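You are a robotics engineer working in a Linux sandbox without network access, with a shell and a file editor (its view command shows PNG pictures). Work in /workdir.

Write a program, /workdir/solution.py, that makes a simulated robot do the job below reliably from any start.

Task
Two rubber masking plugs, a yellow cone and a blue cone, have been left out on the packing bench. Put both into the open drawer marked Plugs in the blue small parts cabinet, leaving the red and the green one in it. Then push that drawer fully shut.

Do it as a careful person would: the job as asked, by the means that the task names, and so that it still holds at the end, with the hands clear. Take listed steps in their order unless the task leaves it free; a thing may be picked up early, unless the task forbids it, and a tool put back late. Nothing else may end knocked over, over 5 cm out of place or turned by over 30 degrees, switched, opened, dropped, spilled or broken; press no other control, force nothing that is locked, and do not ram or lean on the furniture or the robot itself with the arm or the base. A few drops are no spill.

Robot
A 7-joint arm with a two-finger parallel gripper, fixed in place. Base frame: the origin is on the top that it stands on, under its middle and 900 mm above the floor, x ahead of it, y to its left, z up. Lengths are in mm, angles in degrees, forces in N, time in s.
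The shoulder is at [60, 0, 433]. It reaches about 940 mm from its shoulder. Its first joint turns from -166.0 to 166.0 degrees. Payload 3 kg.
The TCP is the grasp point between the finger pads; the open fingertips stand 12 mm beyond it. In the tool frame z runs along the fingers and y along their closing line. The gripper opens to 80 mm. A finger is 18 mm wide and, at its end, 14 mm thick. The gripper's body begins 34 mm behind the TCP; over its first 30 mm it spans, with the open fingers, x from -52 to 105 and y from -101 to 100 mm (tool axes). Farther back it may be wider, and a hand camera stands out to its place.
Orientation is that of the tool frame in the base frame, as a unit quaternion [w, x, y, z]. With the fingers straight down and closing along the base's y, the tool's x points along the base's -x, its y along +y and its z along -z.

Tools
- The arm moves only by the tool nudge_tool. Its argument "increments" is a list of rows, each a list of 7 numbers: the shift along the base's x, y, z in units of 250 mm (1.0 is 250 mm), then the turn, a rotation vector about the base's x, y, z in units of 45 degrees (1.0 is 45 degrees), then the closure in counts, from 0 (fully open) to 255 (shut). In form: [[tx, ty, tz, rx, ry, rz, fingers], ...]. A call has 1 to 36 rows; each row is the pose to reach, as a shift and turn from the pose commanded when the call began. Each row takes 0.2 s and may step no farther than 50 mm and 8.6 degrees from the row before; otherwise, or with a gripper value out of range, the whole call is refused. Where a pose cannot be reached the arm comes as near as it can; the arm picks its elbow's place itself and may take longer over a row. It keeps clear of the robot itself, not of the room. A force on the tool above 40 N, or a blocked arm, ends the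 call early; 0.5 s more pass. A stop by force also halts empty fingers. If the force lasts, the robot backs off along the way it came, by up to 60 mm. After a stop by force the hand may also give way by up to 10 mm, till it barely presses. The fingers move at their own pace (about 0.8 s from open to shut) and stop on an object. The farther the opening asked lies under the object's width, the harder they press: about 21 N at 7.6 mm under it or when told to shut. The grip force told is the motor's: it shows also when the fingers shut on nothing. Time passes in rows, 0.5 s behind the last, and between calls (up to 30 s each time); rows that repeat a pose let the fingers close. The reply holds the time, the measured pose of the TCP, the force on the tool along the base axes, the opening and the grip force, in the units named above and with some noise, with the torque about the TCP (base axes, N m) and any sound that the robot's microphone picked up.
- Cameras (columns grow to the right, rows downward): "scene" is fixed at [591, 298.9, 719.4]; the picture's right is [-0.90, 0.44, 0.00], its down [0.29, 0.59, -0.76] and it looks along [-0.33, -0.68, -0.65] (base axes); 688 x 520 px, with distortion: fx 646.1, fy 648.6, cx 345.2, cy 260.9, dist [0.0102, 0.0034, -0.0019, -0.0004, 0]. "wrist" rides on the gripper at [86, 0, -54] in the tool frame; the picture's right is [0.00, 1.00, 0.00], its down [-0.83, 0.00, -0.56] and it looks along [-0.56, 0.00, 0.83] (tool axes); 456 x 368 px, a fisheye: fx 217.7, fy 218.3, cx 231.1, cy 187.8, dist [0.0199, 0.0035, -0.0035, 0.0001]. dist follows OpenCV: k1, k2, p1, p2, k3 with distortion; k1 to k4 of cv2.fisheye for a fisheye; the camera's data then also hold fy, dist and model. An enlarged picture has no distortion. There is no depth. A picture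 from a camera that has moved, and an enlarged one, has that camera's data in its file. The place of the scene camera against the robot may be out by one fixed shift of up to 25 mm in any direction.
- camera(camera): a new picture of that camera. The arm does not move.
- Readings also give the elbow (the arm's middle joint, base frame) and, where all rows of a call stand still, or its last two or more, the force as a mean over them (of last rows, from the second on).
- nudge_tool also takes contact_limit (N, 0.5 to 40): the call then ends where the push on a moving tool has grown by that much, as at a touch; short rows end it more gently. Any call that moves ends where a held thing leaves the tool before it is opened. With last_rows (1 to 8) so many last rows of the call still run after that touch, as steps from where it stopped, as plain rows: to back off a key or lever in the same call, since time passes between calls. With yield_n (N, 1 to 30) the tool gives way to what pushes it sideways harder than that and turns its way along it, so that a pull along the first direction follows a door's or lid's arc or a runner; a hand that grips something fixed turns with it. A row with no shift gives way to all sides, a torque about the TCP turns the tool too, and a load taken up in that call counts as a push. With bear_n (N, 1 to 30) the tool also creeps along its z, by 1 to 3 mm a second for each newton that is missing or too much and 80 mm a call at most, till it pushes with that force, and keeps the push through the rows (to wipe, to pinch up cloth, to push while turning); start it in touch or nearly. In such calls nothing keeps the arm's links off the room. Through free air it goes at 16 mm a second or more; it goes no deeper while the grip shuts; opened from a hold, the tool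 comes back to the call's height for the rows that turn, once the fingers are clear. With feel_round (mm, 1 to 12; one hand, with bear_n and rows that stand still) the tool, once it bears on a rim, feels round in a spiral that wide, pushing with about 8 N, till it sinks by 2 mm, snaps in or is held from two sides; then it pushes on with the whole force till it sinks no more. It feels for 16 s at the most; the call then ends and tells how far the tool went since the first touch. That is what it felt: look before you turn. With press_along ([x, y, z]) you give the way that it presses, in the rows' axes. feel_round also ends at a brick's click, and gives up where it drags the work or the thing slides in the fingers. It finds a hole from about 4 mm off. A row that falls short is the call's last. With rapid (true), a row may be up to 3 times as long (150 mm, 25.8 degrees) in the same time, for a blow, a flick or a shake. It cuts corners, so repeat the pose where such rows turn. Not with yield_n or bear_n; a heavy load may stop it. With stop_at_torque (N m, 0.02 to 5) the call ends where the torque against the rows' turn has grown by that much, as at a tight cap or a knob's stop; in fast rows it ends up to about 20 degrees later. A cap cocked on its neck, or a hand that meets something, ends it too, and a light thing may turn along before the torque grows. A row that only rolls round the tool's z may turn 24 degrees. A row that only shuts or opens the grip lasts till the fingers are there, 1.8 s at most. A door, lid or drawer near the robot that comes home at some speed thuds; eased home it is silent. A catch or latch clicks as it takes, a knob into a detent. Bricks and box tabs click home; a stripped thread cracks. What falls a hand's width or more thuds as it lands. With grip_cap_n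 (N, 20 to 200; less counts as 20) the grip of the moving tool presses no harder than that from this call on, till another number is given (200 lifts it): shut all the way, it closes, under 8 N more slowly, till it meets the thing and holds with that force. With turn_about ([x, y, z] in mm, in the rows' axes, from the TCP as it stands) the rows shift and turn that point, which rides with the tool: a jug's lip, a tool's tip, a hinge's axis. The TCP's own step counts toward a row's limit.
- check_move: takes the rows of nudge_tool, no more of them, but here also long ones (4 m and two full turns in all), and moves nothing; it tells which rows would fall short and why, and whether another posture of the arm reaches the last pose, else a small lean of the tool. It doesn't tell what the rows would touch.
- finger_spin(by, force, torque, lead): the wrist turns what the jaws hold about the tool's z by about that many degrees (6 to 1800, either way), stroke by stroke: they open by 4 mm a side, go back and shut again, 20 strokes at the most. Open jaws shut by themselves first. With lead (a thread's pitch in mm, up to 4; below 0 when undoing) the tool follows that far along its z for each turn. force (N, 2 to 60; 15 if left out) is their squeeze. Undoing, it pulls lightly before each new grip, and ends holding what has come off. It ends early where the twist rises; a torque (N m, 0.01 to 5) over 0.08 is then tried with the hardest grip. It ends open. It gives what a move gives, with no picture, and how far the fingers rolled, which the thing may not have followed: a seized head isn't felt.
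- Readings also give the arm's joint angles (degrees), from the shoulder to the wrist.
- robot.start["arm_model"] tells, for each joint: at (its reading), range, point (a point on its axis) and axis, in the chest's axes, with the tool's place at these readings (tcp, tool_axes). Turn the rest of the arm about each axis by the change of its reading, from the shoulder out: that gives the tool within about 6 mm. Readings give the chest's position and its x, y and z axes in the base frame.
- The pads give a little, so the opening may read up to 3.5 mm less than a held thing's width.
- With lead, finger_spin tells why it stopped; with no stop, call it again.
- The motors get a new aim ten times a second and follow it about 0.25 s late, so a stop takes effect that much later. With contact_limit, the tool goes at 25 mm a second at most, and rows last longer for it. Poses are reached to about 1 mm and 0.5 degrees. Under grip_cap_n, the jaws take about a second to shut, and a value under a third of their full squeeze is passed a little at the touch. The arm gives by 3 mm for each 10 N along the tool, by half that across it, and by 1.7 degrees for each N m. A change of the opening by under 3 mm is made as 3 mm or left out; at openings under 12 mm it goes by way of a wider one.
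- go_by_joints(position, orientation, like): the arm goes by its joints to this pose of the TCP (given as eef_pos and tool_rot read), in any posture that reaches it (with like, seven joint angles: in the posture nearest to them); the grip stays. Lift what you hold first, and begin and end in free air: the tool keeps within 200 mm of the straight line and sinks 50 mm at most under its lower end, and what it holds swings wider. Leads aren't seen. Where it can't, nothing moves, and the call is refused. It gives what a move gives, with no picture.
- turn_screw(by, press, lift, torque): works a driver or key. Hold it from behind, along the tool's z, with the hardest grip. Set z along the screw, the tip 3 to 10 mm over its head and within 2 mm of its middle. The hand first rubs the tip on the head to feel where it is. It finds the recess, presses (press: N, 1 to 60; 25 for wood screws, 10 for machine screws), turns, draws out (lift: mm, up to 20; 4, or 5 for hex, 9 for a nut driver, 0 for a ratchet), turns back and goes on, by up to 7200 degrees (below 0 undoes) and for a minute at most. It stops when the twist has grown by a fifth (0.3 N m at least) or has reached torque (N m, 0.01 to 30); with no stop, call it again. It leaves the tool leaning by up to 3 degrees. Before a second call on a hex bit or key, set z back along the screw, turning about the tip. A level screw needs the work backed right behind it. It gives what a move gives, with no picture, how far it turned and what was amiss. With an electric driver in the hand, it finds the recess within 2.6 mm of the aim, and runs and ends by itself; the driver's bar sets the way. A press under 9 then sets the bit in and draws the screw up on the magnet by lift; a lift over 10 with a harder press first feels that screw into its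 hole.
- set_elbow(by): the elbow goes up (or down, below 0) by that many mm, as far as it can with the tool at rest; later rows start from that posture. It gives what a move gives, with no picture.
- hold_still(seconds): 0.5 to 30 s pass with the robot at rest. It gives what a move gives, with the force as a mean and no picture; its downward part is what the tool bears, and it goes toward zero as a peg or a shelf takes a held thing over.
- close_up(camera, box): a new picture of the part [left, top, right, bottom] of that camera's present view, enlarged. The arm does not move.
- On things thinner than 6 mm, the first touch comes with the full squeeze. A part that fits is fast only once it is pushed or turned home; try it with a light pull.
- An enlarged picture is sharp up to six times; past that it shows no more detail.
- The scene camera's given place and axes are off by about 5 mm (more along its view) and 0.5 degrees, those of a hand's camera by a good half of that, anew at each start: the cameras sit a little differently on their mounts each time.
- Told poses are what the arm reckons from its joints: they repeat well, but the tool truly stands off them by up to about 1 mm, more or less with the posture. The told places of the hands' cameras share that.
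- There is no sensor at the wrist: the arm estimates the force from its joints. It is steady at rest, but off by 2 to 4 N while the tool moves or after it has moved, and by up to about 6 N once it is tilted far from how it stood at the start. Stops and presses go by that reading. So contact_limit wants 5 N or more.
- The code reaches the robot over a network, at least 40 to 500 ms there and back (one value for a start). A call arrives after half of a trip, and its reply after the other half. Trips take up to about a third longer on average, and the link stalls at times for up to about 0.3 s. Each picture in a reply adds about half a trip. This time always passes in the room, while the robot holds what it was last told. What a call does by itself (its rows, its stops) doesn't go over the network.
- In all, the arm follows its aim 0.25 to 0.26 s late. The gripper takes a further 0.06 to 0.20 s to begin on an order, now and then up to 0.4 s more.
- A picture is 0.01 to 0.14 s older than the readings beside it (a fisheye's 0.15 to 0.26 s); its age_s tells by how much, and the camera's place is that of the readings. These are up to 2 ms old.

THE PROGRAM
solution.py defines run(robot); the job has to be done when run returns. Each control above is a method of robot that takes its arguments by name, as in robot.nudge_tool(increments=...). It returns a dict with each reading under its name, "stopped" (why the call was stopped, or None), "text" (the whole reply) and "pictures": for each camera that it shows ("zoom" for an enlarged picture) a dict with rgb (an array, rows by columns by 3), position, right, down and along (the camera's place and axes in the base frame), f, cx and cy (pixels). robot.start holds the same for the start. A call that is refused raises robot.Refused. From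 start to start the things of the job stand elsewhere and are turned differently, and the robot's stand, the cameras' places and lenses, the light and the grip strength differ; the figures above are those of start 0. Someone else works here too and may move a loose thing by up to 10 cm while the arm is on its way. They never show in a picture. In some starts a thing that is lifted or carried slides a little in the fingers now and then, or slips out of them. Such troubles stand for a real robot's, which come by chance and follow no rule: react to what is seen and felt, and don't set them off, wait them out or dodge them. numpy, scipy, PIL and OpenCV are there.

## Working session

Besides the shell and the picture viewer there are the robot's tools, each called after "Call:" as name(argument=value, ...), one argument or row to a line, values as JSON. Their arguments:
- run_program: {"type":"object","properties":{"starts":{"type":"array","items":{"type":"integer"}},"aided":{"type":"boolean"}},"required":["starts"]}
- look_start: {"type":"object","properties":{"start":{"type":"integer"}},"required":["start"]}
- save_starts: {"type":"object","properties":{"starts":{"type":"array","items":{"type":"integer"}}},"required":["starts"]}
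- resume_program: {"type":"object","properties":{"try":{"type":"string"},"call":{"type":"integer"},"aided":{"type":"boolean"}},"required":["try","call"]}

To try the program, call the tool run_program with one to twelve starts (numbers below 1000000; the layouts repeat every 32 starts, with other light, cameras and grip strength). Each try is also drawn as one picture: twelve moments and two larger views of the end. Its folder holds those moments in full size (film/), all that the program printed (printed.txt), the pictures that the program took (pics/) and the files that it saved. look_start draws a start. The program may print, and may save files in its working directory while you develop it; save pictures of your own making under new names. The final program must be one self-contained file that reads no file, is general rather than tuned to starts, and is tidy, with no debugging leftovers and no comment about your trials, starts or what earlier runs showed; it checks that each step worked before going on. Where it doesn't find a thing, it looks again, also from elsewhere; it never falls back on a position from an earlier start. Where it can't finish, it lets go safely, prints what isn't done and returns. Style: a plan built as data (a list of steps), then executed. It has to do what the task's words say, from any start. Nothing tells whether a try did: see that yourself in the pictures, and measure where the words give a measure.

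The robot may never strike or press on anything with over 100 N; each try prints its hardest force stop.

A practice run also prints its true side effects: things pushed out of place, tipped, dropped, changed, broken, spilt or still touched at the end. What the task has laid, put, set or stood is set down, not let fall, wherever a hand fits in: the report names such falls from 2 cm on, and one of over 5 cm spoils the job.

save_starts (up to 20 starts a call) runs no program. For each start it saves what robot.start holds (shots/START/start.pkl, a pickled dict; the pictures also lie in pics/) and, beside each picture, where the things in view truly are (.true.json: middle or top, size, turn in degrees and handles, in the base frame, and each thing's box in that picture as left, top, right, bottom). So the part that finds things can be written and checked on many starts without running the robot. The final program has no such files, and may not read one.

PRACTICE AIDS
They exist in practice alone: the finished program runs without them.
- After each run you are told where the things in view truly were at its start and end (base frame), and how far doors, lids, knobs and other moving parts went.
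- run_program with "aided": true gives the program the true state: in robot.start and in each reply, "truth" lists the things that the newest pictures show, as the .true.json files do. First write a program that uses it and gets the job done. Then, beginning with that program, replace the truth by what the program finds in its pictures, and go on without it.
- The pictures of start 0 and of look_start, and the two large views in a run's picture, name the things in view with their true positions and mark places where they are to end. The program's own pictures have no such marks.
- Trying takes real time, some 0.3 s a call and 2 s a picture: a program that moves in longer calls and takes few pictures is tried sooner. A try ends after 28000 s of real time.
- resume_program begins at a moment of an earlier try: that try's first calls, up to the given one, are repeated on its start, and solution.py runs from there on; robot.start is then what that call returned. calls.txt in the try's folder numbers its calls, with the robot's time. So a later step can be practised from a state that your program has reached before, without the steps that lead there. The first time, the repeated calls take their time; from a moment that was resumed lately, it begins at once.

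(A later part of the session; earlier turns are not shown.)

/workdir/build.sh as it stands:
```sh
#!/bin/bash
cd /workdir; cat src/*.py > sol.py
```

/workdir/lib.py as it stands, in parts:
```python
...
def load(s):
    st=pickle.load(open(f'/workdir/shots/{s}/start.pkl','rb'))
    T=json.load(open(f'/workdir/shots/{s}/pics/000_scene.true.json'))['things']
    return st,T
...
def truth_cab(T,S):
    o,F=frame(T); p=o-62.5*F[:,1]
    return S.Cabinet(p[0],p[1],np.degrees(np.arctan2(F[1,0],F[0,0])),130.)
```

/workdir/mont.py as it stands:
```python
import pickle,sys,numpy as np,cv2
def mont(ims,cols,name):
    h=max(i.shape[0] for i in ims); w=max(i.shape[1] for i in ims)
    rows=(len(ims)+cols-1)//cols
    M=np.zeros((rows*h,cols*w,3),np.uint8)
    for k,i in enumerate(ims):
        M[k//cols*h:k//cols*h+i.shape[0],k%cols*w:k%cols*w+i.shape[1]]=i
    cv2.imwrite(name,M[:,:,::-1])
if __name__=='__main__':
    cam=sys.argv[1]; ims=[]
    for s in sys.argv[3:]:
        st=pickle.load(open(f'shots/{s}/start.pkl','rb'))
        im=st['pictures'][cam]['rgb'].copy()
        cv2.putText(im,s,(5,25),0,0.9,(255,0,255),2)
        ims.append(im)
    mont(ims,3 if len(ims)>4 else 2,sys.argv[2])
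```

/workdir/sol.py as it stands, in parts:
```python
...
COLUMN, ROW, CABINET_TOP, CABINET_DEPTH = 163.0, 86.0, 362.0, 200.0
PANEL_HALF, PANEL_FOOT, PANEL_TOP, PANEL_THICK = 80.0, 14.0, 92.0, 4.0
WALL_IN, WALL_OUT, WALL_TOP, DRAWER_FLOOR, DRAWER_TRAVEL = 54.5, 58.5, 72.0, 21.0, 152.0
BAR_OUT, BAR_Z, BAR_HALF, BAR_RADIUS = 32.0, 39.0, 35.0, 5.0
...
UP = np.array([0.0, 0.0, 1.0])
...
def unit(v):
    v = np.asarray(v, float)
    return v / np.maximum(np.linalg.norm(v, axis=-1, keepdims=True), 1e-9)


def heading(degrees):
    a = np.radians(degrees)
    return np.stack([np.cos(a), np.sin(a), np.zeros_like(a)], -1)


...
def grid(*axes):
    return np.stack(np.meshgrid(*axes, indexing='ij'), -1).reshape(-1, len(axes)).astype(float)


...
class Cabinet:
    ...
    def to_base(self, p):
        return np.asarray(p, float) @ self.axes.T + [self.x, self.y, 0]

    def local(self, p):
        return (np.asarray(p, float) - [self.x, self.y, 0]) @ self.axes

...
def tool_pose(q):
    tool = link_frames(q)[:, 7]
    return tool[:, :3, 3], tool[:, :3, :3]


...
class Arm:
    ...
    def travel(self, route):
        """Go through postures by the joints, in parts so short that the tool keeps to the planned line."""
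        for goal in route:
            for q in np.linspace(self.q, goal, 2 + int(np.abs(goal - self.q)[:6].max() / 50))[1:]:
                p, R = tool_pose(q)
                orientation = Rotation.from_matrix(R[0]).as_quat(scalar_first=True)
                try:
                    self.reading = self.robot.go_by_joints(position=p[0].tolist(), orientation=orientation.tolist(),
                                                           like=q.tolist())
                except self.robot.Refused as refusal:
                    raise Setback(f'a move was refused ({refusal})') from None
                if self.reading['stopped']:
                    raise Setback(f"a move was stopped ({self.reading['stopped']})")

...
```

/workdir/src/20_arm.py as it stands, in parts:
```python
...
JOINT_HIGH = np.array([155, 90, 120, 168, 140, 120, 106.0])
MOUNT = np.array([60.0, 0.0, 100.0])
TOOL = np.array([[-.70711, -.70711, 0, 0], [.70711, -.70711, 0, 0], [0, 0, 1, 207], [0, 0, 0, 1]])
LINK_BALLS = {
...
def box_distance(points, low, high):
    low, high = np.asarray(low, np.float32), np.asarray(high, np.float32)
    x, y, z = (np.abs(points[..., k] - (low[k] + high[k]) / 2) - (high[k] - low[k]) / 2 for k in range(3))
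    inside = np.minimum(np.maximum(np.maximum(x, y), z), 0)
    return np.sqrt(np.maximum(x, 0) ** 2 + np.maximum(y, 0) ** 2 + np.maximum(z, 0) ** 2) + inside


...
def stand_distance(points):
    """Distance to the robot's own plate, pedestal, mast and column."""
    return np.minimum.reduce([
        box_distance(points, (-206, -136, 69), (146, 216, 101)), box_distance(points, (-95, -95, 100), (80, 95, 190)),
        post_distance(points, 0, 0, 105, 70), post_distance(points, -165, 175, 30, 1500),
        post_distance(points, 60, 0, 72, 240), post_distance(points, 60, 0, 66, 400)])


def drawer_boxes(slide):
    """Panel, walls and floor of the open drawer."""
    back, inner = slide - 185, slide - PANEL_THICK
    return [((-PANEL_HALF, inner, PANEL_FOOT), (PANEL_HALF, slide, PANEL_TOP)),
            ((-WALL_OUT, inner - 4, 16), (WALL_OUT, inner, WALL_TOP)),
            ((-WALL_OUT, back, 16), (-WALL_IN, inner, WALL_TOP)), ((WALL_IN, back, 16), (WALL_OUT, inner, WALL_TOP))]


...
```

View /workdir/v/a.png

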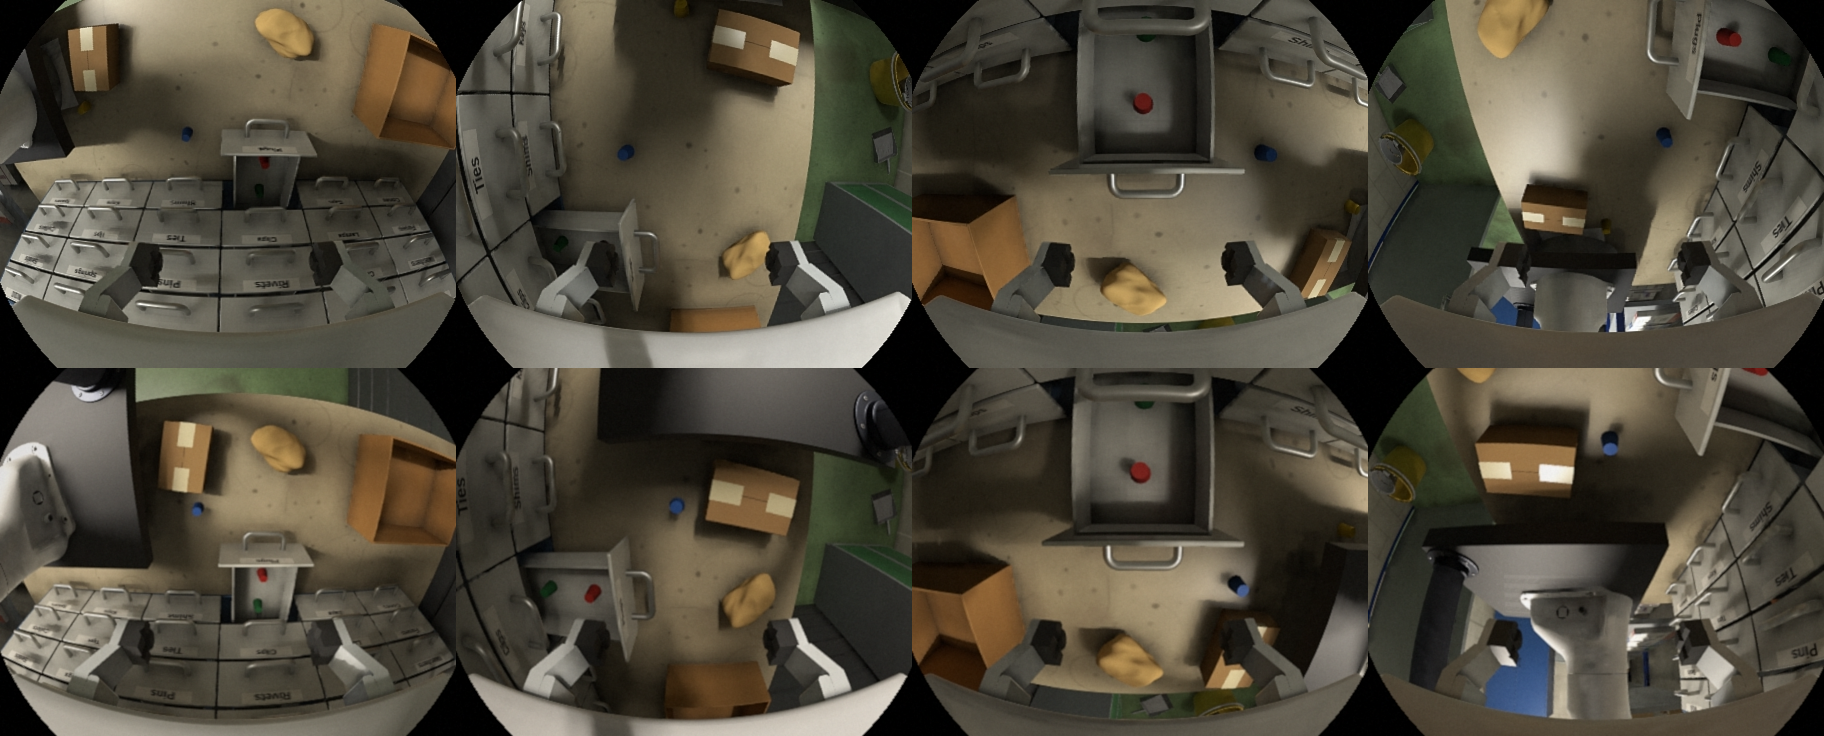

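```bash
cd /workdir && cat > src/50_view.py <<'E'


# ---------------------------------------------------------------- pictures

def behind_box(eye, points, low, high):
    """Whether the box hides each point from the eye."""
    span = points - eye + 1e-9
    a, b = (np.array(low) - eye) / span, (np.array(high) - eye) / span
    enter, leave = np.minimum(a, b).max(-1), np.maximum(a, b).min(-1)
    return (enter < leave) & (leave > 0) & (enter < 1 - 5 / np.linalg.norm(span, axis=-1))


def sample(image, pixels):
    return map_coordinates(image, np.moveaxis(pixels[..., ::-1], -1, 0), order=1)


@dataclass(frozen=True)
class View:
    """A picture with its camera's place and, for the hand's camera, the tool's pose and the opening."""
    picture: dict
    eye: np.ndarray
    axes: np.ndarray
    hand: tuple = None

    @classmethod
    def of(cls, picture, hand=None):
        axes = Rotation.from_matrix([picture['right'], picture['down'], picture['along']]).as_matrix()
        return cls(picture, np.array(picture['position'], float), axes, hand)

    def remounted(self, mount):
        """The view with its camera shifted and turned along its own axes."""
        turn = Rotation.from_rotvec(mount[3:], degrees=True).as_matrix()
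        return replace(self, eye=self.eye + mount[:3] @ self.axes, axes=turn @ self.axes)

    @property
    def lens(self):
        p = self.picture
        return np.array([p['f'], p.get('fy', p['f'])]), np.array([p['cx'], p['cy']]), p.get('model') == 'fisheye'

    def stretch(self, radius):
        k = self.picture.get('dist', (0, 0))
        return 1 + k[0] * radius ** 2 + k[1] * radius ** 4 + (k[2] * radius ** 6 if self.lens[2] else 0)

    def project(self, points):
        focal, middle, fisheye = self.lens
        c = (points - self.eye) @ self.axes.T
        side = np.hypot(c[..., 0], c[..., 1]) + 1e-9
        angle = np.arctan2(side, c[..., 2])
        radius = np.minimum(angle, 1.5) if fisheye else np.tan(np.minimum(angle, 1.2))
        return c[..., :2] * (radius * self.stretch(radius) / side)[..., None] * focal + middle

    def rays(self, pixels):
        focal, middle, fisheye = self.lens
        flat = (pixels - middle) / focal
        radius = seen = np.linalg.norm(flat, axis=-1, keepdims=True) + 1e-9
        for _ in range(4):
            radius = seen / self.stretch(radius)
        angle = radius if fisheye else np.arctan(radius)
        return np.concatenate([flat / seen * np.sin(angle), np.cos(angle)], -1) @ self.axes

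    def on_level(self, pixels, z):
        rays = self.rays(pixels)
        return self.eye + rays * (z - self.eye[2]) / np.minimum(rays[..., 2:], -1e-3)

    def shows(self, points, cabinet=None):
        """Whether each point is in the picture and not hidden by the robot or the cabinet."""
        pixels, (_, middle, fisheye) = self.project(points), self.lens
        size = np.array(self.picture['rgb'].shape[1::-1])
        seen = ((pixels > 2) & (pixels < size - 3)).all(-1)
        if fisheye:
            seen &= np.linalg.norm(pixels - middle, axis=-1) < 0.51 * size[0]
        blinds = [(lambda x: x, [PLATE, ((-95, -75, 100), (130, 75, 480))])]
        if self.hand:
            p, R, half = self.hand[0], self.hand[1], self.hand[2] / 2
            blinds.append((lambda x: (x - p) @ R, [((-26, -104, -120), (24, 104, -31)),
                                                   ((-12, half - 3, -34), (12, half + 27, 14)),
                                                   ((-12, -half - 27, -34), (12, 3 - half, 14))]))
        if cabinet:
            body = ((-900, -900, 0), (900, 0, CABINET_TOP))
            blinds.append((cabinet.local, [body] + drawer_boxes(cabinet.slide)))
        for into, boxes in blinds:
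            eye, ends = into(self.eye), into(points)
            for box in boxes:
                seen &= ~behind_box(eye, ends, *box)
        return seen

    def logs(self, blur):
        return np.log(cv2.GaussianBlur(self.picture['rgb'].astype(np.float32), (0, 0), blur) + 6)
E
cat > src/60_cabinet.py <<'E'


# ---------------------------------------------------------------- finding the cabinet

GAP, RIM, STEP, BAR = range(4)


def cabinet_lines():
    """Points on the cabinet's lines: place at slide 0, the axis along the line, its kind, whether it slides."""
    lines = [((-560, 0, 10.8 + ROW * k), (400, 0, 10.8 + ROW * k), GAP, 0) for k in (1, 2, 3)]
    lines += [((COLUMN * k, 0, 100 if abs(k) < 1 else 20), (COLUMN * k, 0, 345), GAP, 0) for k in np.arange(-2.5, 2)]
    lines += [((-PANEL_HALF + 5, -2, PANEL_TOP), (PANEL_HALF - 5, -2, PANEL_TOP), RIM, 1),
              ((-PANEL_HALF + 5, 0, PANEL_FOOT), (PANEL_HALF - 5, 0, PANEL_FOOT), STEP, 1),
              ((-24, BAR_OUT, BAR_Z), (24, BAR_OUT, BAR_Z), BAR, 1)]
    for side in (-1, 1):
        wall = side * (WALL_IN + WALL_OUT) / 2
        lines += [((wall, -115, WALL_TOP), (wall, -12, WALL_TOP), RIM, 1),
                  ((side * PANEL_HALF, -2, PANEL_FOOT + 4), (side * PANEL_HALF, -2, PANEL_TOP - 4), STEP, 1),
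                  ((side * BAR_HALF, 6, BAR_Z), (side * BAR_HALF, 22, BAR_Z), BAR, 1)]
    rows = []
    for a, b, kind, slides in lines:
        span = np.subtract(b, a)
        rows += [(*p, span.argmax(), kind, slides) for p in np.linspace(a, b, 2 + int(span.max() / (6 if slides else 14)))]
    rows = np.array(rows)
    return rows[:, :3], rows[:, 3].astype(int), rows[:, 4].astype(int), rows[:, 5] > 0


LINE_POINTS, LINE_AXIS, LINE_KIND, LINE_SLIDES = cabinet_lines()


def edge_planes(view):
    """For each pixel: how sharp an edge it shows, its ray, and the normal of the plane through edge and eye."""
    logs = view.logs(0.9)
    gx, gy = cv2.Sobel(logs, -1, 1, 0) / 8, cv2.Sobel(logs, -1, 0, 1) / 8
    xx, xy, yy = (cv2.GaussianBlur((a * b).mean(2), (0, 0), 1.6) for a, b in ((gx, gx), (gx, gy), (gy, gy)))
    angle = np.arctan2(2 * xy, xx - yy) / 2
    sharp = np.sqrt(np.maximum(np.hypot(xx - yy, 2 * xy) - 0.4 * (xx + yy), 0))
    pixels = np.dstack(np.meshgrid(np.arange(logs.shape[1]), np.arange(logs.shape[0])))
    rays = view.rays(pixels)
    normals = unit(np.cross(rays, view.rays(pixels + np.dstack([-np.sin(angle), np.cos(angle)]))))
    return sharp / (sharp + 0.03), rays, normals


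def fit_to_line(rays, normals, direction, slack):
    return np.exp(-(normals @ direction) ** 2 / np.maximum(1 - (rays @ direction) ** 2, 1e-3) / slack ** 2)


def spot_cabinet(view):
    """Search one picture for the cabinet by its lines. Gives the best match and its strength."""
    sharp, rays, normals = edge_planes(view)
    strong = (sharp > 0.45) & (fit_to_line(rays, normals, UP, 0.1) < 0.3)
    yaws = np.arange(0, 180, 0.5)
    votes = fit_to_line(rays[strong][::3], normals[strong][::3], heading(yaws).T, 0.04).sum(0)
    peak = yaws[(votes + 0.5 * np.roll(votes, 180)).argmax()]
    lifts = [0] if view.hand else np.arange(-32, 33, 4)
    best = (-np.inf, None)
    for yaw in peak + np.arange(0, 360, 90):
        frame = Cabinet(0, 0, yaw, 0)
        maps = [(sharp * fit_to_line(rays, normals, d, 0.2)).astype(np.float32) for d in frame.axes.T]
        maps = [cv2.GaussianBlur(m, (0, 0), 1.5) - cv2.GaussianBlur(m, (0, 0), 12) for m in maps]

        def match(points, axis, shifts):
            pixels = view.project(frame.to_base(points + shifts[:, None])).astype(np.float32)
            return sum(cv2.remap(maps[k], pixels[:, axis == k], None, cv2.INTER_LINEAR).sum(1) for k in set(axis))

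        eye = frame.local(view.eye)
        depths = grid([frame.local(view.on_level(view.lens[1], 100))[0]], np.arange(-700, min(-80, eye[1] - 30), 4), lifts)
        if not len(depths):
            continue
        rows = (LINE_AXIS == 0) & ~LINE_SLIDES
        depths = depths[np.argsort(-match(LINE_POINTS[rows], LINE_AXIS[rows], depths))[:3 + 2 * len(lifts)]]
        shifts = (depths[:, None] + grid(np.arange(-600, 600, 4), [0], [0])).reshape(-1, 3)
        fixed = match(LINE_POINTS[~LINE_SLIDES], LINE_AXIS[~LINE_SLIDES], shifts)
        for slide in np.arange(100, DRAWER_TRAVEL, 5):
            total = fixed + 1.5 * match(LINE_POINTS[LINE_SLIDES], LINE_AXIS[LINE_SLIDES], shifts + [0, slide, 0])
            if total.max() > best[0]:
                best = total.max(), Cabinet(*frame.to_base(shifts[total.argmax()])[:2], yaw, slide)
    return best[1], best[0]
E
python - <<'E'
s=open('/workdir/src/20_arm.py').read()
s=s.replace("box_distance(points, (-206, -136, 69), (146, 216, 101))","box_distance(points, *PLATE)").replace("MOUNT = np.array([60.0, 0.0, 100.0])","MOUNT = np.array([60.0, 0.0, 100.0])\nPLATE = ((-206, -136, 69), (146, 216, 101))")
open('/workdir/src/20_arm.py','w').write(s)
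E
./build.sh; cat > t_spot.py <<'E'
from lib import *
import sol as S,time,sys
np.set_printoptions(precision=0)
import os
for s in sorted(int(x) for x in os.listdir('shots')):
    if len(sys.argv)>1 and s<int(sys.argv[1]): continue
    st,T=load(s)
    try: cab=truth_cab(T,S)
    except IndexError: cab=truth_cab(load(s%32)[1],S)
    t0=time.time();c,sc=S.spot_cabinet(S.View.of(st['pictures']['scene']))
    print(s,cab.local([c.x,c.y,0])[:2],'%.1f'%((c.yaw-cab.yaw+180)%360-180),c.slide,'%.0f'%sc,'%.1fs'%(time.time()-t0),end=' | ')
E
python t_spot.py
```

```text
0 [-5.  5.] -0.5 135.0 162 8.2s | 1 [-14.   2.] -0.5 130.0 101 7.6s | 2 [-18. -15.] 0.0 135.0 103 6.1s | 3 [-9. 42.] -0.5 100.0 95 6.1s | 4 [-9.  2.] 0.5 130.0 133 6.1s | 5 [ -8. -23.] -1.0 140.0 177 8.0s | 6 [-412.  -79.] 0.0 105.0 45 5.9s | 7 [-316. -216.] 0.5 115.0 48 6.1s | 8 [ -1. -11.] -1.0 135.0 155 7.9s | 9 [-3.  9.] -1.0 130.0 164 7.7s | 10 [ -7. -23.] -0.5 135.0 151 6.0s | 11 [-10. -10.] 0.0 130.0 129 6.2s | 12 [ 11. -16.] 0.0 135.0 126 8.0s | 13 [ 4. -3.] -0.5 130.0 173 6.0s | 14 [-19.  -2.] 0.5 130.0 142 6.1s | 15 [  4. -18.] -1.0 130.0 153 7.9s | 16 [-6. -4.] 0.0 130.0 153 7.9s | 17 [-15.  -4.] -0.5 135.0 119 7.8s | 18 [14.  2.] 0.0 130.0 158 8.0s | 19 [12. -2.] 0.5 130.0 105 6.3s | 20 [-2.  3.] 0.5 130.0 90 6.1s | 21 [-12.   1.] 0.5 130.0 148 7.9s | 22 [8. 5.] 0.0 135.0 157 8.2s | 23 [ -9. -21.] -0.5 135.0 174 6.1s | 24 [0. 5.] -0.5 130.0 112 6.1s | 25 [-27. -19.] -1.0 135.0 182 6.1s | 26 [-1.  1.] -1.0 135.0 170 7.9s | 27 [ -1. -18.] -1.0 130.0 182 7.7s | 28 [  9. -14.] 0.5 130.0 153 8.0s | 29 [  7. -11.] 0.0 130.0 162 7.9s | 30 [26. -1.] 0.5 125.0 121 6.1s | 31 [  7. -22.] 0.5 130.0 139 8.0s | 
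```

```bash
cd /workdir && python - <<'E'
s=open('src/60_cabinet.py').read()
s=s.replace("""    lines += [((-PANEL_HALF + 5, -2""","""    lines += [((-560, 0, z), (400, 0, z), OUTLINE, 0) for z in (6, CABINET_TOP - 3)]
    lines += [((-PANEL_HALF + 5, -2""")
s=s.replace("GAP, RIM, STEP, BAR = range(4)","GAP, RIM, STEP, BAR, OUTLINE = range(5)")
s=s.replace("np.arange(-600, 600, 4)","np.arange(-500, 500, 5)").replace("np.arange(100, DRAWER_TRAVEL, 5)","np.arange(110, DRAWER_TRAVEL, 10)").replace("np.arange(-32, 33, 4)","np.arange(-30, 31, 5)")
open('src/60_cabinet.py','w').write(s)
E
./build.sh; python t_spot.py; python - <<'E'
from lib import *
import sol as S
np.set_printoptions(precision=0)
print()
for s in (0,3):
    cab=truth_cab(load(s)[1],S)
    for x in pickle.load(open(f'runs/009_start{s}/shots.pkl','rb')):
        c,sc=S.spot_cabinet(S.View.of(x['pic'],(x['p'],x['R'],80)))
        print(s,cab.local([c.x,c.y,0])[:2],'%.1f'%((c.yaw-cab.yaw+180)%360-180),c.slide,'%.0f'%sc,end=' | ')
print()
for s in range(32):
    st,T=load(s);cab=truth_cab(T,S);p,R=S.tool_pose(np.array(st['joint angles']))
    c,sc=S.spot_cabinet(S.View.of(st['pictures']['wrist'],(p[0],R[0],80)))
    print(s,cab.local([c.x,c.y,0])[:2],'%.1f'%((c.yaw-cab.yaw+180)%360-180),c.slide,'%.0f'%sc,end=' | ')
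E
```

```text
0 [-7. -3.] -0.5 140.0 189 3.0s | 1 [-15.  -2.] -0.5 130.0 110 2.8s | 2 [-14. -10.] 0.0 130.0 118 2.3s | 3 [-19.  34.] -0.5 110.0 90 2.3s | 4 [-9.  2.] 0.5 130.0 151 2.4s | 5 [ -8. -23.] -1.0 140.0 209 2.9s | 6 [-0.  6.] 0.0 130.0 128 2.3s | 7 [ 3. -6.] 0.5 130.0 136 2.3s | 8 [-3. -7.] -1.0 130.0 192 2.9s | 9 [-2.  9.] -1.0 130.0 200 3.0s | 10 [ -6. -19.] -0.5 130.0 161 2.2s | 11 [-16. -14.] 0.0 130.0 141 2.4s | 12 [ 9. -8.] 0.0 130.0 144 3.0s | 13 [ 4. -3.] -0.5 130.0 204 2.3s | 14 [-18.  -2.] 0.5 130.0 158 2.2s | 15 [  4. -18.] -1.0 130.0 166 2.9s | 16 [-7. -1.] 0.0 130.0 175 2.9s | 17 [-13.   8.] -0.5 130.0 135 2.9s | 18 [12.  2.] 0.0 130.0 189 2.6s | 19 [14. -2.] 0.5 130.0 120 2.2s | 20 [-2.  3.] 0.5 130.0 107 2.2s | 21 [-11.   1.] 0.5 130.0 173 2.6s | 22 [6. 9.] 0.0 130.0 178 2.9s | 23 [ -9. -21.] -0.5 140.0 203 2.2s | 24 [0. 5.] -0.5 130.0 129 2.2s | 25 [-26. -19.] -1.0 130.0 223 2.2s | 26 [3. 4.] -1.0 130.0 190 2.8s | 27 [ -3. -18.] -1.0 130.0 207 2.9s | 28 [ 10. -18.] 0.5 130.0 176 2.9s | 29 [  4. -11.] 0.0 130.0 192 2.8s | 30 [13. -9.] 0.5 130.0 140 2.2s | 31 [  9. -26.] 0.5 130.0 159 2.9s | 
0 [1. 2.] 0.5 130.0 172 | 0 [-2.  6.] 0.0 130.0 79 | 0 [ 2. -2.] 0.5 130.0 64 | 0 [-2. -2.] 0.5 130.0 65 | 3 [ 2. -2.] 0.0 130.0 143 | 3 [ 3. -2.] 0.0 130.0 71 | 3 [2. 2.] 0.0 130.0 64 | 3 [-1. -2.] 0.0 130.0 79 | 
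0 [146. 389.] -180.0 120.0 57 | 1 [-4.  2.] -1.0 130.0 71 | 2 [2. 6.] -0.5 130.0 80 | 3 [3. 2.] 0.0 130.0 148 | 4 [186. 448.] 90.5 120.0 29 | 5 [414. 378.] 179.0 150.0 28 | 6 [  5. -11.] 0.0 130.0 88 | 7 [-115.  564.] 136.5 150.0 21 | 8 [-416.  390.] -180.0 130.0 54 | 9 [  2. -30.] 0.0 150.0 43 | 10 [-4. -7.] -0.5 130.0 104 | 11 [-2.  5.] -1.0 130.0 114 | 12 [ 0. -5.] -0.5 130.0 101 | 13 [ 137. -400.] 0.5 110.0 52 | 14 [-4.  1.] -0.5 130.0 105 | 15 [495. -27.] 0.5 140.0 82 | 16 [-5.  3.] -0.5 130.0 99 | 17 [1. 0.] -0.5 130.0 68 | 18 [-7. 17.] -1.0 120.0 82 | 19 [ 3. -2.] 0.5 130.0 116 | 20 [-3. -3.] -0.5 130.0 86 | 21 [394. -79.] 0.0 140.0 39 | 22 [545. 397.] 179.5 130.0 38 | 23 [-71. 460.] 179.5 120.0 44 | 24 [-3. -7.] -0.5 130.0 100 | 25 [-5.  2.] 0.0 130.0 92 | 26 [163.  80.] 90.0 130.0 59 | 27 [-5. -2.] -0.5 130.0 55 | 28 [395. -30.] 0.0 130.0 93 | 29 [ 445. -331.] 0.0 130.0 30 | 30 [-3. -2.] 0.0 130.0 129 | 31 [ 0. -7.] 0.0 130.0 86 | 
```

Call:
save_starts(
  starts=[32,33,34,35,36,37,38,39,40,41,42,43,44,45,46,47,48,49,50,51],
)

```text
shots/32: start.pkl, pics/000_scene.true.json, pics/000_wrist.true.json
shots/33: start.pkl, pics/000_scene.true.json, pics/000_wrist.true.json
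shots/34: start.pkl, pics/000_scene.true.json, pics/000_wrist.true.json
shots/35: start.pkl, pics/000_scene.true.json, pics/000_wrist.true.json
shots/36: start.pkl, pics/000_scene.true.json, pics/000_wrist.true.json
shots/37: start.pkl, pics/000_scene.true.json, pics/000_wrist.true.json
shots/38: start.pkl, pics/000_scene.true.json, pics/000_wrist.true.json
shots/39: start.pkl, pics/000_scene.true.json, pics/000_wrist.true.json
shots/40: start.pkl, pics/000_scene.true.json, pics/000_wrist.true.json
shots/41: start.pkl, pics/000_scene.true.json, pics/000_wrist.true.json
shots/42: start.pkl, pics/000_scene.true.json, pics/000_wrist.true.json
shots/43: start.pkl, pics/000_scene.true.json, pics/000_wrist.true.json
shots/44: start.pkl, pics/000_scene.true.json, pics/000_wrist.true.json
shots/45: start.pkl, pics/000_scene.true.json, pics/000_wrist.true.json
shots/46: start.pkl, pics/000_scene.true.json, pics/000_wrist.true.json
shots/47: start.pkl, pics/000_scene.true.json, pics/000_wrist.true.json
shots/48: start.pkl, pics/000_scene.true.json, pics/000_wrist.true.json
shots/49: start.pkl, pics/000_scene.true.json, pics/000_wrist.true.json
shots/50: start.pkl, pics/000_scene.true.json, pics/000_wrist.true.json
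shots/51: start.pkl, pics/000_scene.true.json, pics/000_wrist.true.json
```

Call:
save_starts(
  starts=[52,53,54,55,56,57,58,59,60,61,62,63,67,70,83,91,93,95,99,115],
)

```text
shots/52: start.pkl, pics/000_scene.true.json, pics/000_wrist.true.json
shots/53: start.pkl, pics/000_scene.true.json, pics/000_wrist.true.json
shots/54: start.pkl, pics/000_scene.true.json, pics/000_wrist.true.json
shots/55: start.pkl, pics/000_scene.true.json, pics/000_wrist.true.json
shots/56: start.pkl, pics/000_scene.true.json, pics/000_wrist.true.json
shots/57: start.pkl, pics/000_scene.true.json, pics/000_wrist.true.json
shots/58: start.pkl, pics/000_scene.true.json, pics/000_wrist.true.json
shots/59: start.pkl, pics/000_scene.true.json, pics/000_wrist.true.json
shots/60: start.pkl, pics/000_scene.true.json, pics/000_wrist.true.json
shots/61: start.pkl, pics/000_scene.true.json, pics/000_wrist.true.json
shots/62: start.pkl, pics/000_scene.true.json, pics/000_wrist.true.json
shots/63: start.pkl, pics/000_scene.true.json, pics/000_wrist.true.json
shots/67: start.pkl, pics/000_scene.true.json, pics/000_wrist.true.json
shots/70: start.pkl, pics/000_scene.true.json, pics/000_wrist.true.json
shots/83: start.pkl, pics/000_scene.true.json, pics/000_wrist.true.json
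shots/91: start.pkl, pics/000_scene.true.json, pics/000_wrist.true.json
shots/93: start.pkl, pics/000_scene.true.json, pics/000_wrist.true.json
shots/95: start.pkl, pics/000_scene.true.json, pics/000_wrist.true.json
shots/99: start.pkl, pics/000_scene.true.json, pics/000_wrist.true.json
shots/115: start.pkl, pics/000_scene.true.json, pics/000_wrist.true.json
```

```bash
cd /workdir && python t_spot.py 32; python - <<'E'
from lib import *
import sol as S
print()
for s in (3,35,67,99,6,38,70,19,51,83,115,27,59,91,29,61,93,31,63,95):
    st,T=load(s);cab=truth_cab(T,S)
    pl=[t for t in T if t['name']=='masking cone' and t['centre'][2]<20]
    print(s,round(cab.x),round(cab.y),round(cab.yaw),[np.round(cab.local(t['centre'])[:2]).tolist() for t in pl], np.round(st['eef_pos']), np.round(st['pictures']['scene']['position']))
E
```

```text
32 [-5.  6.] 0.0 130.0 123 2.7s | 33 [-7.  2.] 0.0 130.0 189 2.8s | 34 [ 0. -6.] -1.0 140.0 179 3.1s | 35 [-16.  -3.] 0.0 130.0 130 3.5s | 36 [-3. 16.] 2.0 130.0 119 3.1s | 37 [-8. -2.] 0.0 130.0 160 3.1s | 38 [-1. 13.] -1.0 130.0 177 2.9s | 39 [ 6. 14.] 0.0 130.0 168 2.3s | 40 [ 14. -22.] 0.0 130.0 139 2.4s | 41 [-12.   2.] 0.0 130.0 158 2.5s | 42 [ 13. -11.] -0.5 140.0 194 3.0s | 43 [ 1. -7.] -1.0 140.0 204 2.4s | 44 [-6. -8.] 0.5 130.0 135 2.3s | 45 [10. -3.] -1.0 130.0 173 3.1s | 46 [14. -8.] -1.5 130.0 189 3.6s | 47 [-10.  -2.] -0.5 130.0 195 2.7s | 48 [ 11. -15.] 0.5 130.0 154 2.8s | 49 [ 3. -8.] -0.5 130.0 178 3.4s | 50 [-3. -6.] 1.0 130.0 120 2.6s | 51 [  9. -22.] -0.5 140.0 185 3.6s | 52 [-2.  4.] -0.5 130.0 188 3.4s | 53 [  0. -10.] -0.5 130.0 150 3.3s | 54 [ 9. -7.] 0.5 130.0 152 3.4s | 55 [-10.  15.] -0.5 130.0 180 2.5s | 56 [-20.   2.] 0.5 130.0 130 2.4s | 57 [-3. -3.] -0.5 130.0 175 2.6s | 58 [-3. -2.] 0.5 130.0 141 2.7s | 59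 [19.  1.] -0.5 130.0 180 3.3s | 60 [-21. -10.] 0.5 130.0 134 2.6s | 61 [ -1. -10.] -1.0 130.0 219 3.2s | 62 [ 2. -3.] -1.0 130.0 182 3.2s | 63 [ 1. 18.] 0.5 130.0 183 3.6s | 67 [-10.  -4.] 1.0 130.0 126 2.7s | 70 [17.  1.] -0.5 130.0 178 3.4s | 83 [ 12. -14.] -0.5 140.0 169 3.5s | 91 [-3.  6.] -1.0 130.0 168 3.3s | 93 [-0. -3.] 0.0 130.0 221 2.7s | 95 [-9.  5.] -1.0 130.0 186 3.6s | 99 [-11.   5.] 0.5 130.0 107 2.8s | 115 [ -6. -18.] -1.0 130.0 196 3.4s | 
3 274 413 90 [[-307.0, 118.0], [-120.0, 197.0]] [-26. 525. 378.] [197. 887. 683.]
35 274 413 90 [[-307.0, 118.0], [-120.0, 197.0]] [ 19. 553. 308.] [ 44. 425. 933.]
67 274 413 90 [[-120.0, 197.0]] [492. 241. 410.] [ 48. 844. 641.]
99 274 413 90 [[-307.0, 118.0], [-120.0, 197.0]] [336. 227. 412.] [ 32. 719. 742.]
6 513 -274 0 [[-385.0, 130.0], [-163.0, 140.0]] [493. 149. 302.] [ 982. -148.  605.]
38 513 -274 0 [[-385.0, 130.0], [-163.0, 140.0]] [ 453. -230.  412.] [575. 270. 748.]
70 513 -274 0 [[-385.0, 130.0], [-163.0, 140.0]] [552. -18. 371.] [364. 349. 730.]
19 485 98 45 [[-270.0, 212.0], [-68.0, 197.0]] [281. 421. 331.] [545. 484. 809.]
51 485 98 45 [[-270.0, 212.0], [-68.0, 197.0]] [429. 172. 388.] [178. 663. 612.]
83 485 98 45 [[-270.0, 212.0], [-68.0, 197.0]] [ 413. -163.  412.] [285. 585. 722.]
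115 485 99 45 [[-271.0, 212.0], [-69.0, 196.0]] [ 452. -167.  413.] [230. 536. 758.]
27 99 -485 -45 [[-315.0, 89.0], [-182.0, 89.0]] [ 340. -365.  410.] [514.  89. 672.]
59 99 -485 -45 [[-315.0, 89.0], [-182.0, 89.0]] [ 140. -436.  361.] [472.  -3. 719.]
91 99 -485 -45 [[-315.0, 89.0], [-182.0, 89.0]] [  99. -393.  402.] [464. -99. 770.]
29 99 -485 -45 [[-188.0, 239.0], [-54.0, 140.0]] [ -31. -526.  412.] [577. -31. 691.]
61 99 -485 -45 [[-188.0, 239.0], [-54.0, 140.0]] [   4. -466.  412.] [892.  -8. 874.]
93 99 -485 -45 [[-188.0, 239.0], [-54.0, 140.0]] [ 271. -387.  406.] [786. 256. 846.]
31 513 -274 0 [[-187.0, 200.0], [-93.0, 112.0]] [483.  52. 345.] [138. 354. 719.]
63 513 -274 0 [[-187.0, 200.0], [-93.0, 112.0]] [549. -44. 368.] [392. 369. 716.]
95 513 -274 0 [[-187.0, 200.0], [-93.0, 112.0]] [ 219. -394.  412.] [505. 210. 812.]
```

```bash
cd /workdir && cat > t_col.py <<'E'
from lib import *
import sol as S,os
import matplotlib; matplotlib.use('Agg'); import matplotlib.pyplot as plt
E
python -c "import matplotlib" ; cat > t_col.py <<'E'
from lib import *
import sol as S,os
from mont import mont
D={}
crops=[]
for s in sorted(int(x) for x in os.listdir('shots')):
    st,T=load(s);T0=load(s%32)[1];cab=truth_cab(T0,S)
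    p,R=S.tool_pose(np.array(st['joint angles']))
    pl=[t for t in T0 if t['name']=='masking cone' and t['centre'][2]<20]
    for cam in ('wrist','scene'):
        v=S.View.of(st['pictures'][cam],(p[0],R[0],80) if cam=='wrist' else None)
        L=np.log(cv2.GaussianBlur(v.picture['rgb'].astype(np.float32),(0,0),1)+2)
        def col(P):
            P=np.array(P,float).reshape(-1,3);ok=v.shows(P,cab)
            uv=v.project(P[ok]);return np.array([S.sample(L[...,k],uv) for k in range(3)]).T
        w=col(cab.to_base(S.grid(np.arange(-400,300,20),[1],np.arange(20,340,20))))
        if len(w)<30: continue
        wb=np.median(w-w[:,1:2],0)
        D.setdefault('white',[]).append(np.r_[wb[[0,2]],np.median(w[:,1])][None])
        def add(n,c):
            if len(c): c=c-wb;D.setdefault(n,[]).append(np.c_[c[:,0]-c[:,1],c[:,2]-c[:,1],c[:,1]])
        if cam=='wrist':
            for n,t in zip('yb',pl): add(n,col(t['centre']))
            add('red',col(cab.to_base([3,69.5,34])))
            add('top',col(cab.to_base(S.grid([-300,0,200],[-100],[362]))))
            add('bench',col(cab.to_base(S.grid([-250,-100,100],[50,170],[0]))))
            for t in json.load(open(f'shots/{s}/pics/000_wrist.true.json'))['things']:
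                if t['name'] in('sample box','packing paper wad','shipping carton'): add(t['name'],col(t['centre']))
        else:
            Ts=[t for t in T if t['name']=='masking cone' and t['centre'][2]<20]
            if len(Ts)==2:
              for n,t in zip('yb',Ts):
                b=t['box'];c=[(b[0]+b[2])//2,(b[1]+b[3])//2]
                add(n+'_s',L[c[1],c[0]][None])
                if n=='y' and min(c)>20 and c[0]<660 and c[1]<495: crops.append(cv2.resize(v.picture['rgb'][c[1]-20:c[1]+20,c[0]-20:c[0]+20],None,fx=3,fy=3))
for k,v in D.items():
    v=np.vstack(v);print(k,len(v),'r-g',np.percentile(v[:,0],[2,10,50,90,98]),'b-g',np.percentile(v[:,1],[2,10,50,90,98]),'G',np.exp(np.percentile(v[:,2],[2,10,50,90])))
mont(crops,14,'v/a.png')
E
python t_col.py
```

```text
white 120 r-g [-0.02  0.    0.04  0.09  0.13] b-g [-0.27 -0.22 -0.17 -0.12 -0.08] G [ 44.62  56.61  92.87 119.59]
y_s 71 r-g [0.14 0.18 0.21 0.26 0.27] b-g [-2.39 -2.3  -1.97 -1.72 -1.16] G [30.46 40.27 56.47 95.3 ]
b_s 71 r-g [-0.66 -0.61 -0.52 -0.43 -0.38] b-g [0.49 0.54 0.61 0.67 0.69] G [17.6  22.64 32.06 54.83]
b 42 r-g [-0.69 -0.65 -0.5  -0.36 -0.24] b-g [0.43 0.55 0.64 0.71 0.75] G [24.91 30.1  49.7  78.18]
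red 40 r-g [0.45 1.02 1.19 1.41 1.55] b-g [-0.22 -0.17 -0.1  -0.01  0.03] G [ 9.7  10.98 25.91 42.25]
bench 214 r-g [-0.01  0.04  0.06  0.08  0.09] b-g [-0.2  -0.15 -0.11 -0.05  0.03] G [ 38.36  48.83  89.93 128.8 ]
packing paper wad 31 r-g [0.16 0.16 0.17 0.19 0.2 ] b-g [-0.41 -0.39 -0.37 -0.32 -0.31] G [104.05 114.57 129.9  158.17]
sample box 23 r-g [0.19 0.2  0.21 0.24 0.24] b-g [-0.41 -0.32 -0.28 -0.26 -0.23] G [ 62.94  80.15 104.11 152.18]
shipping carton 12 r-g [0.28 0.29 0.3  0.33 0.33] b-g [-0.53 -0.49 -0.42 -0.37 -0.35] G [ 36.08  40.29  80.93 114.95]
y 28 r-g [0.03 0.1  0.16 0.19 0.2 ] b-g [-2.22 -1.94 -1.33 -0.72 -0.09] G [ 44.97  51.43  92.4  134.86]
top 3 r-g [-0.26 -0.25 -0.23 -0.23 -0.23] b-g [0.28 0.29 0.31 0.33 0.34] G [ 64.16  67.21  84.8  118.13]Traceback (most recent call last):
  File "<string>", line 1, in <module>
    import matplotlib
ModuleNotFoundError: No module named 'matplotlib'
```

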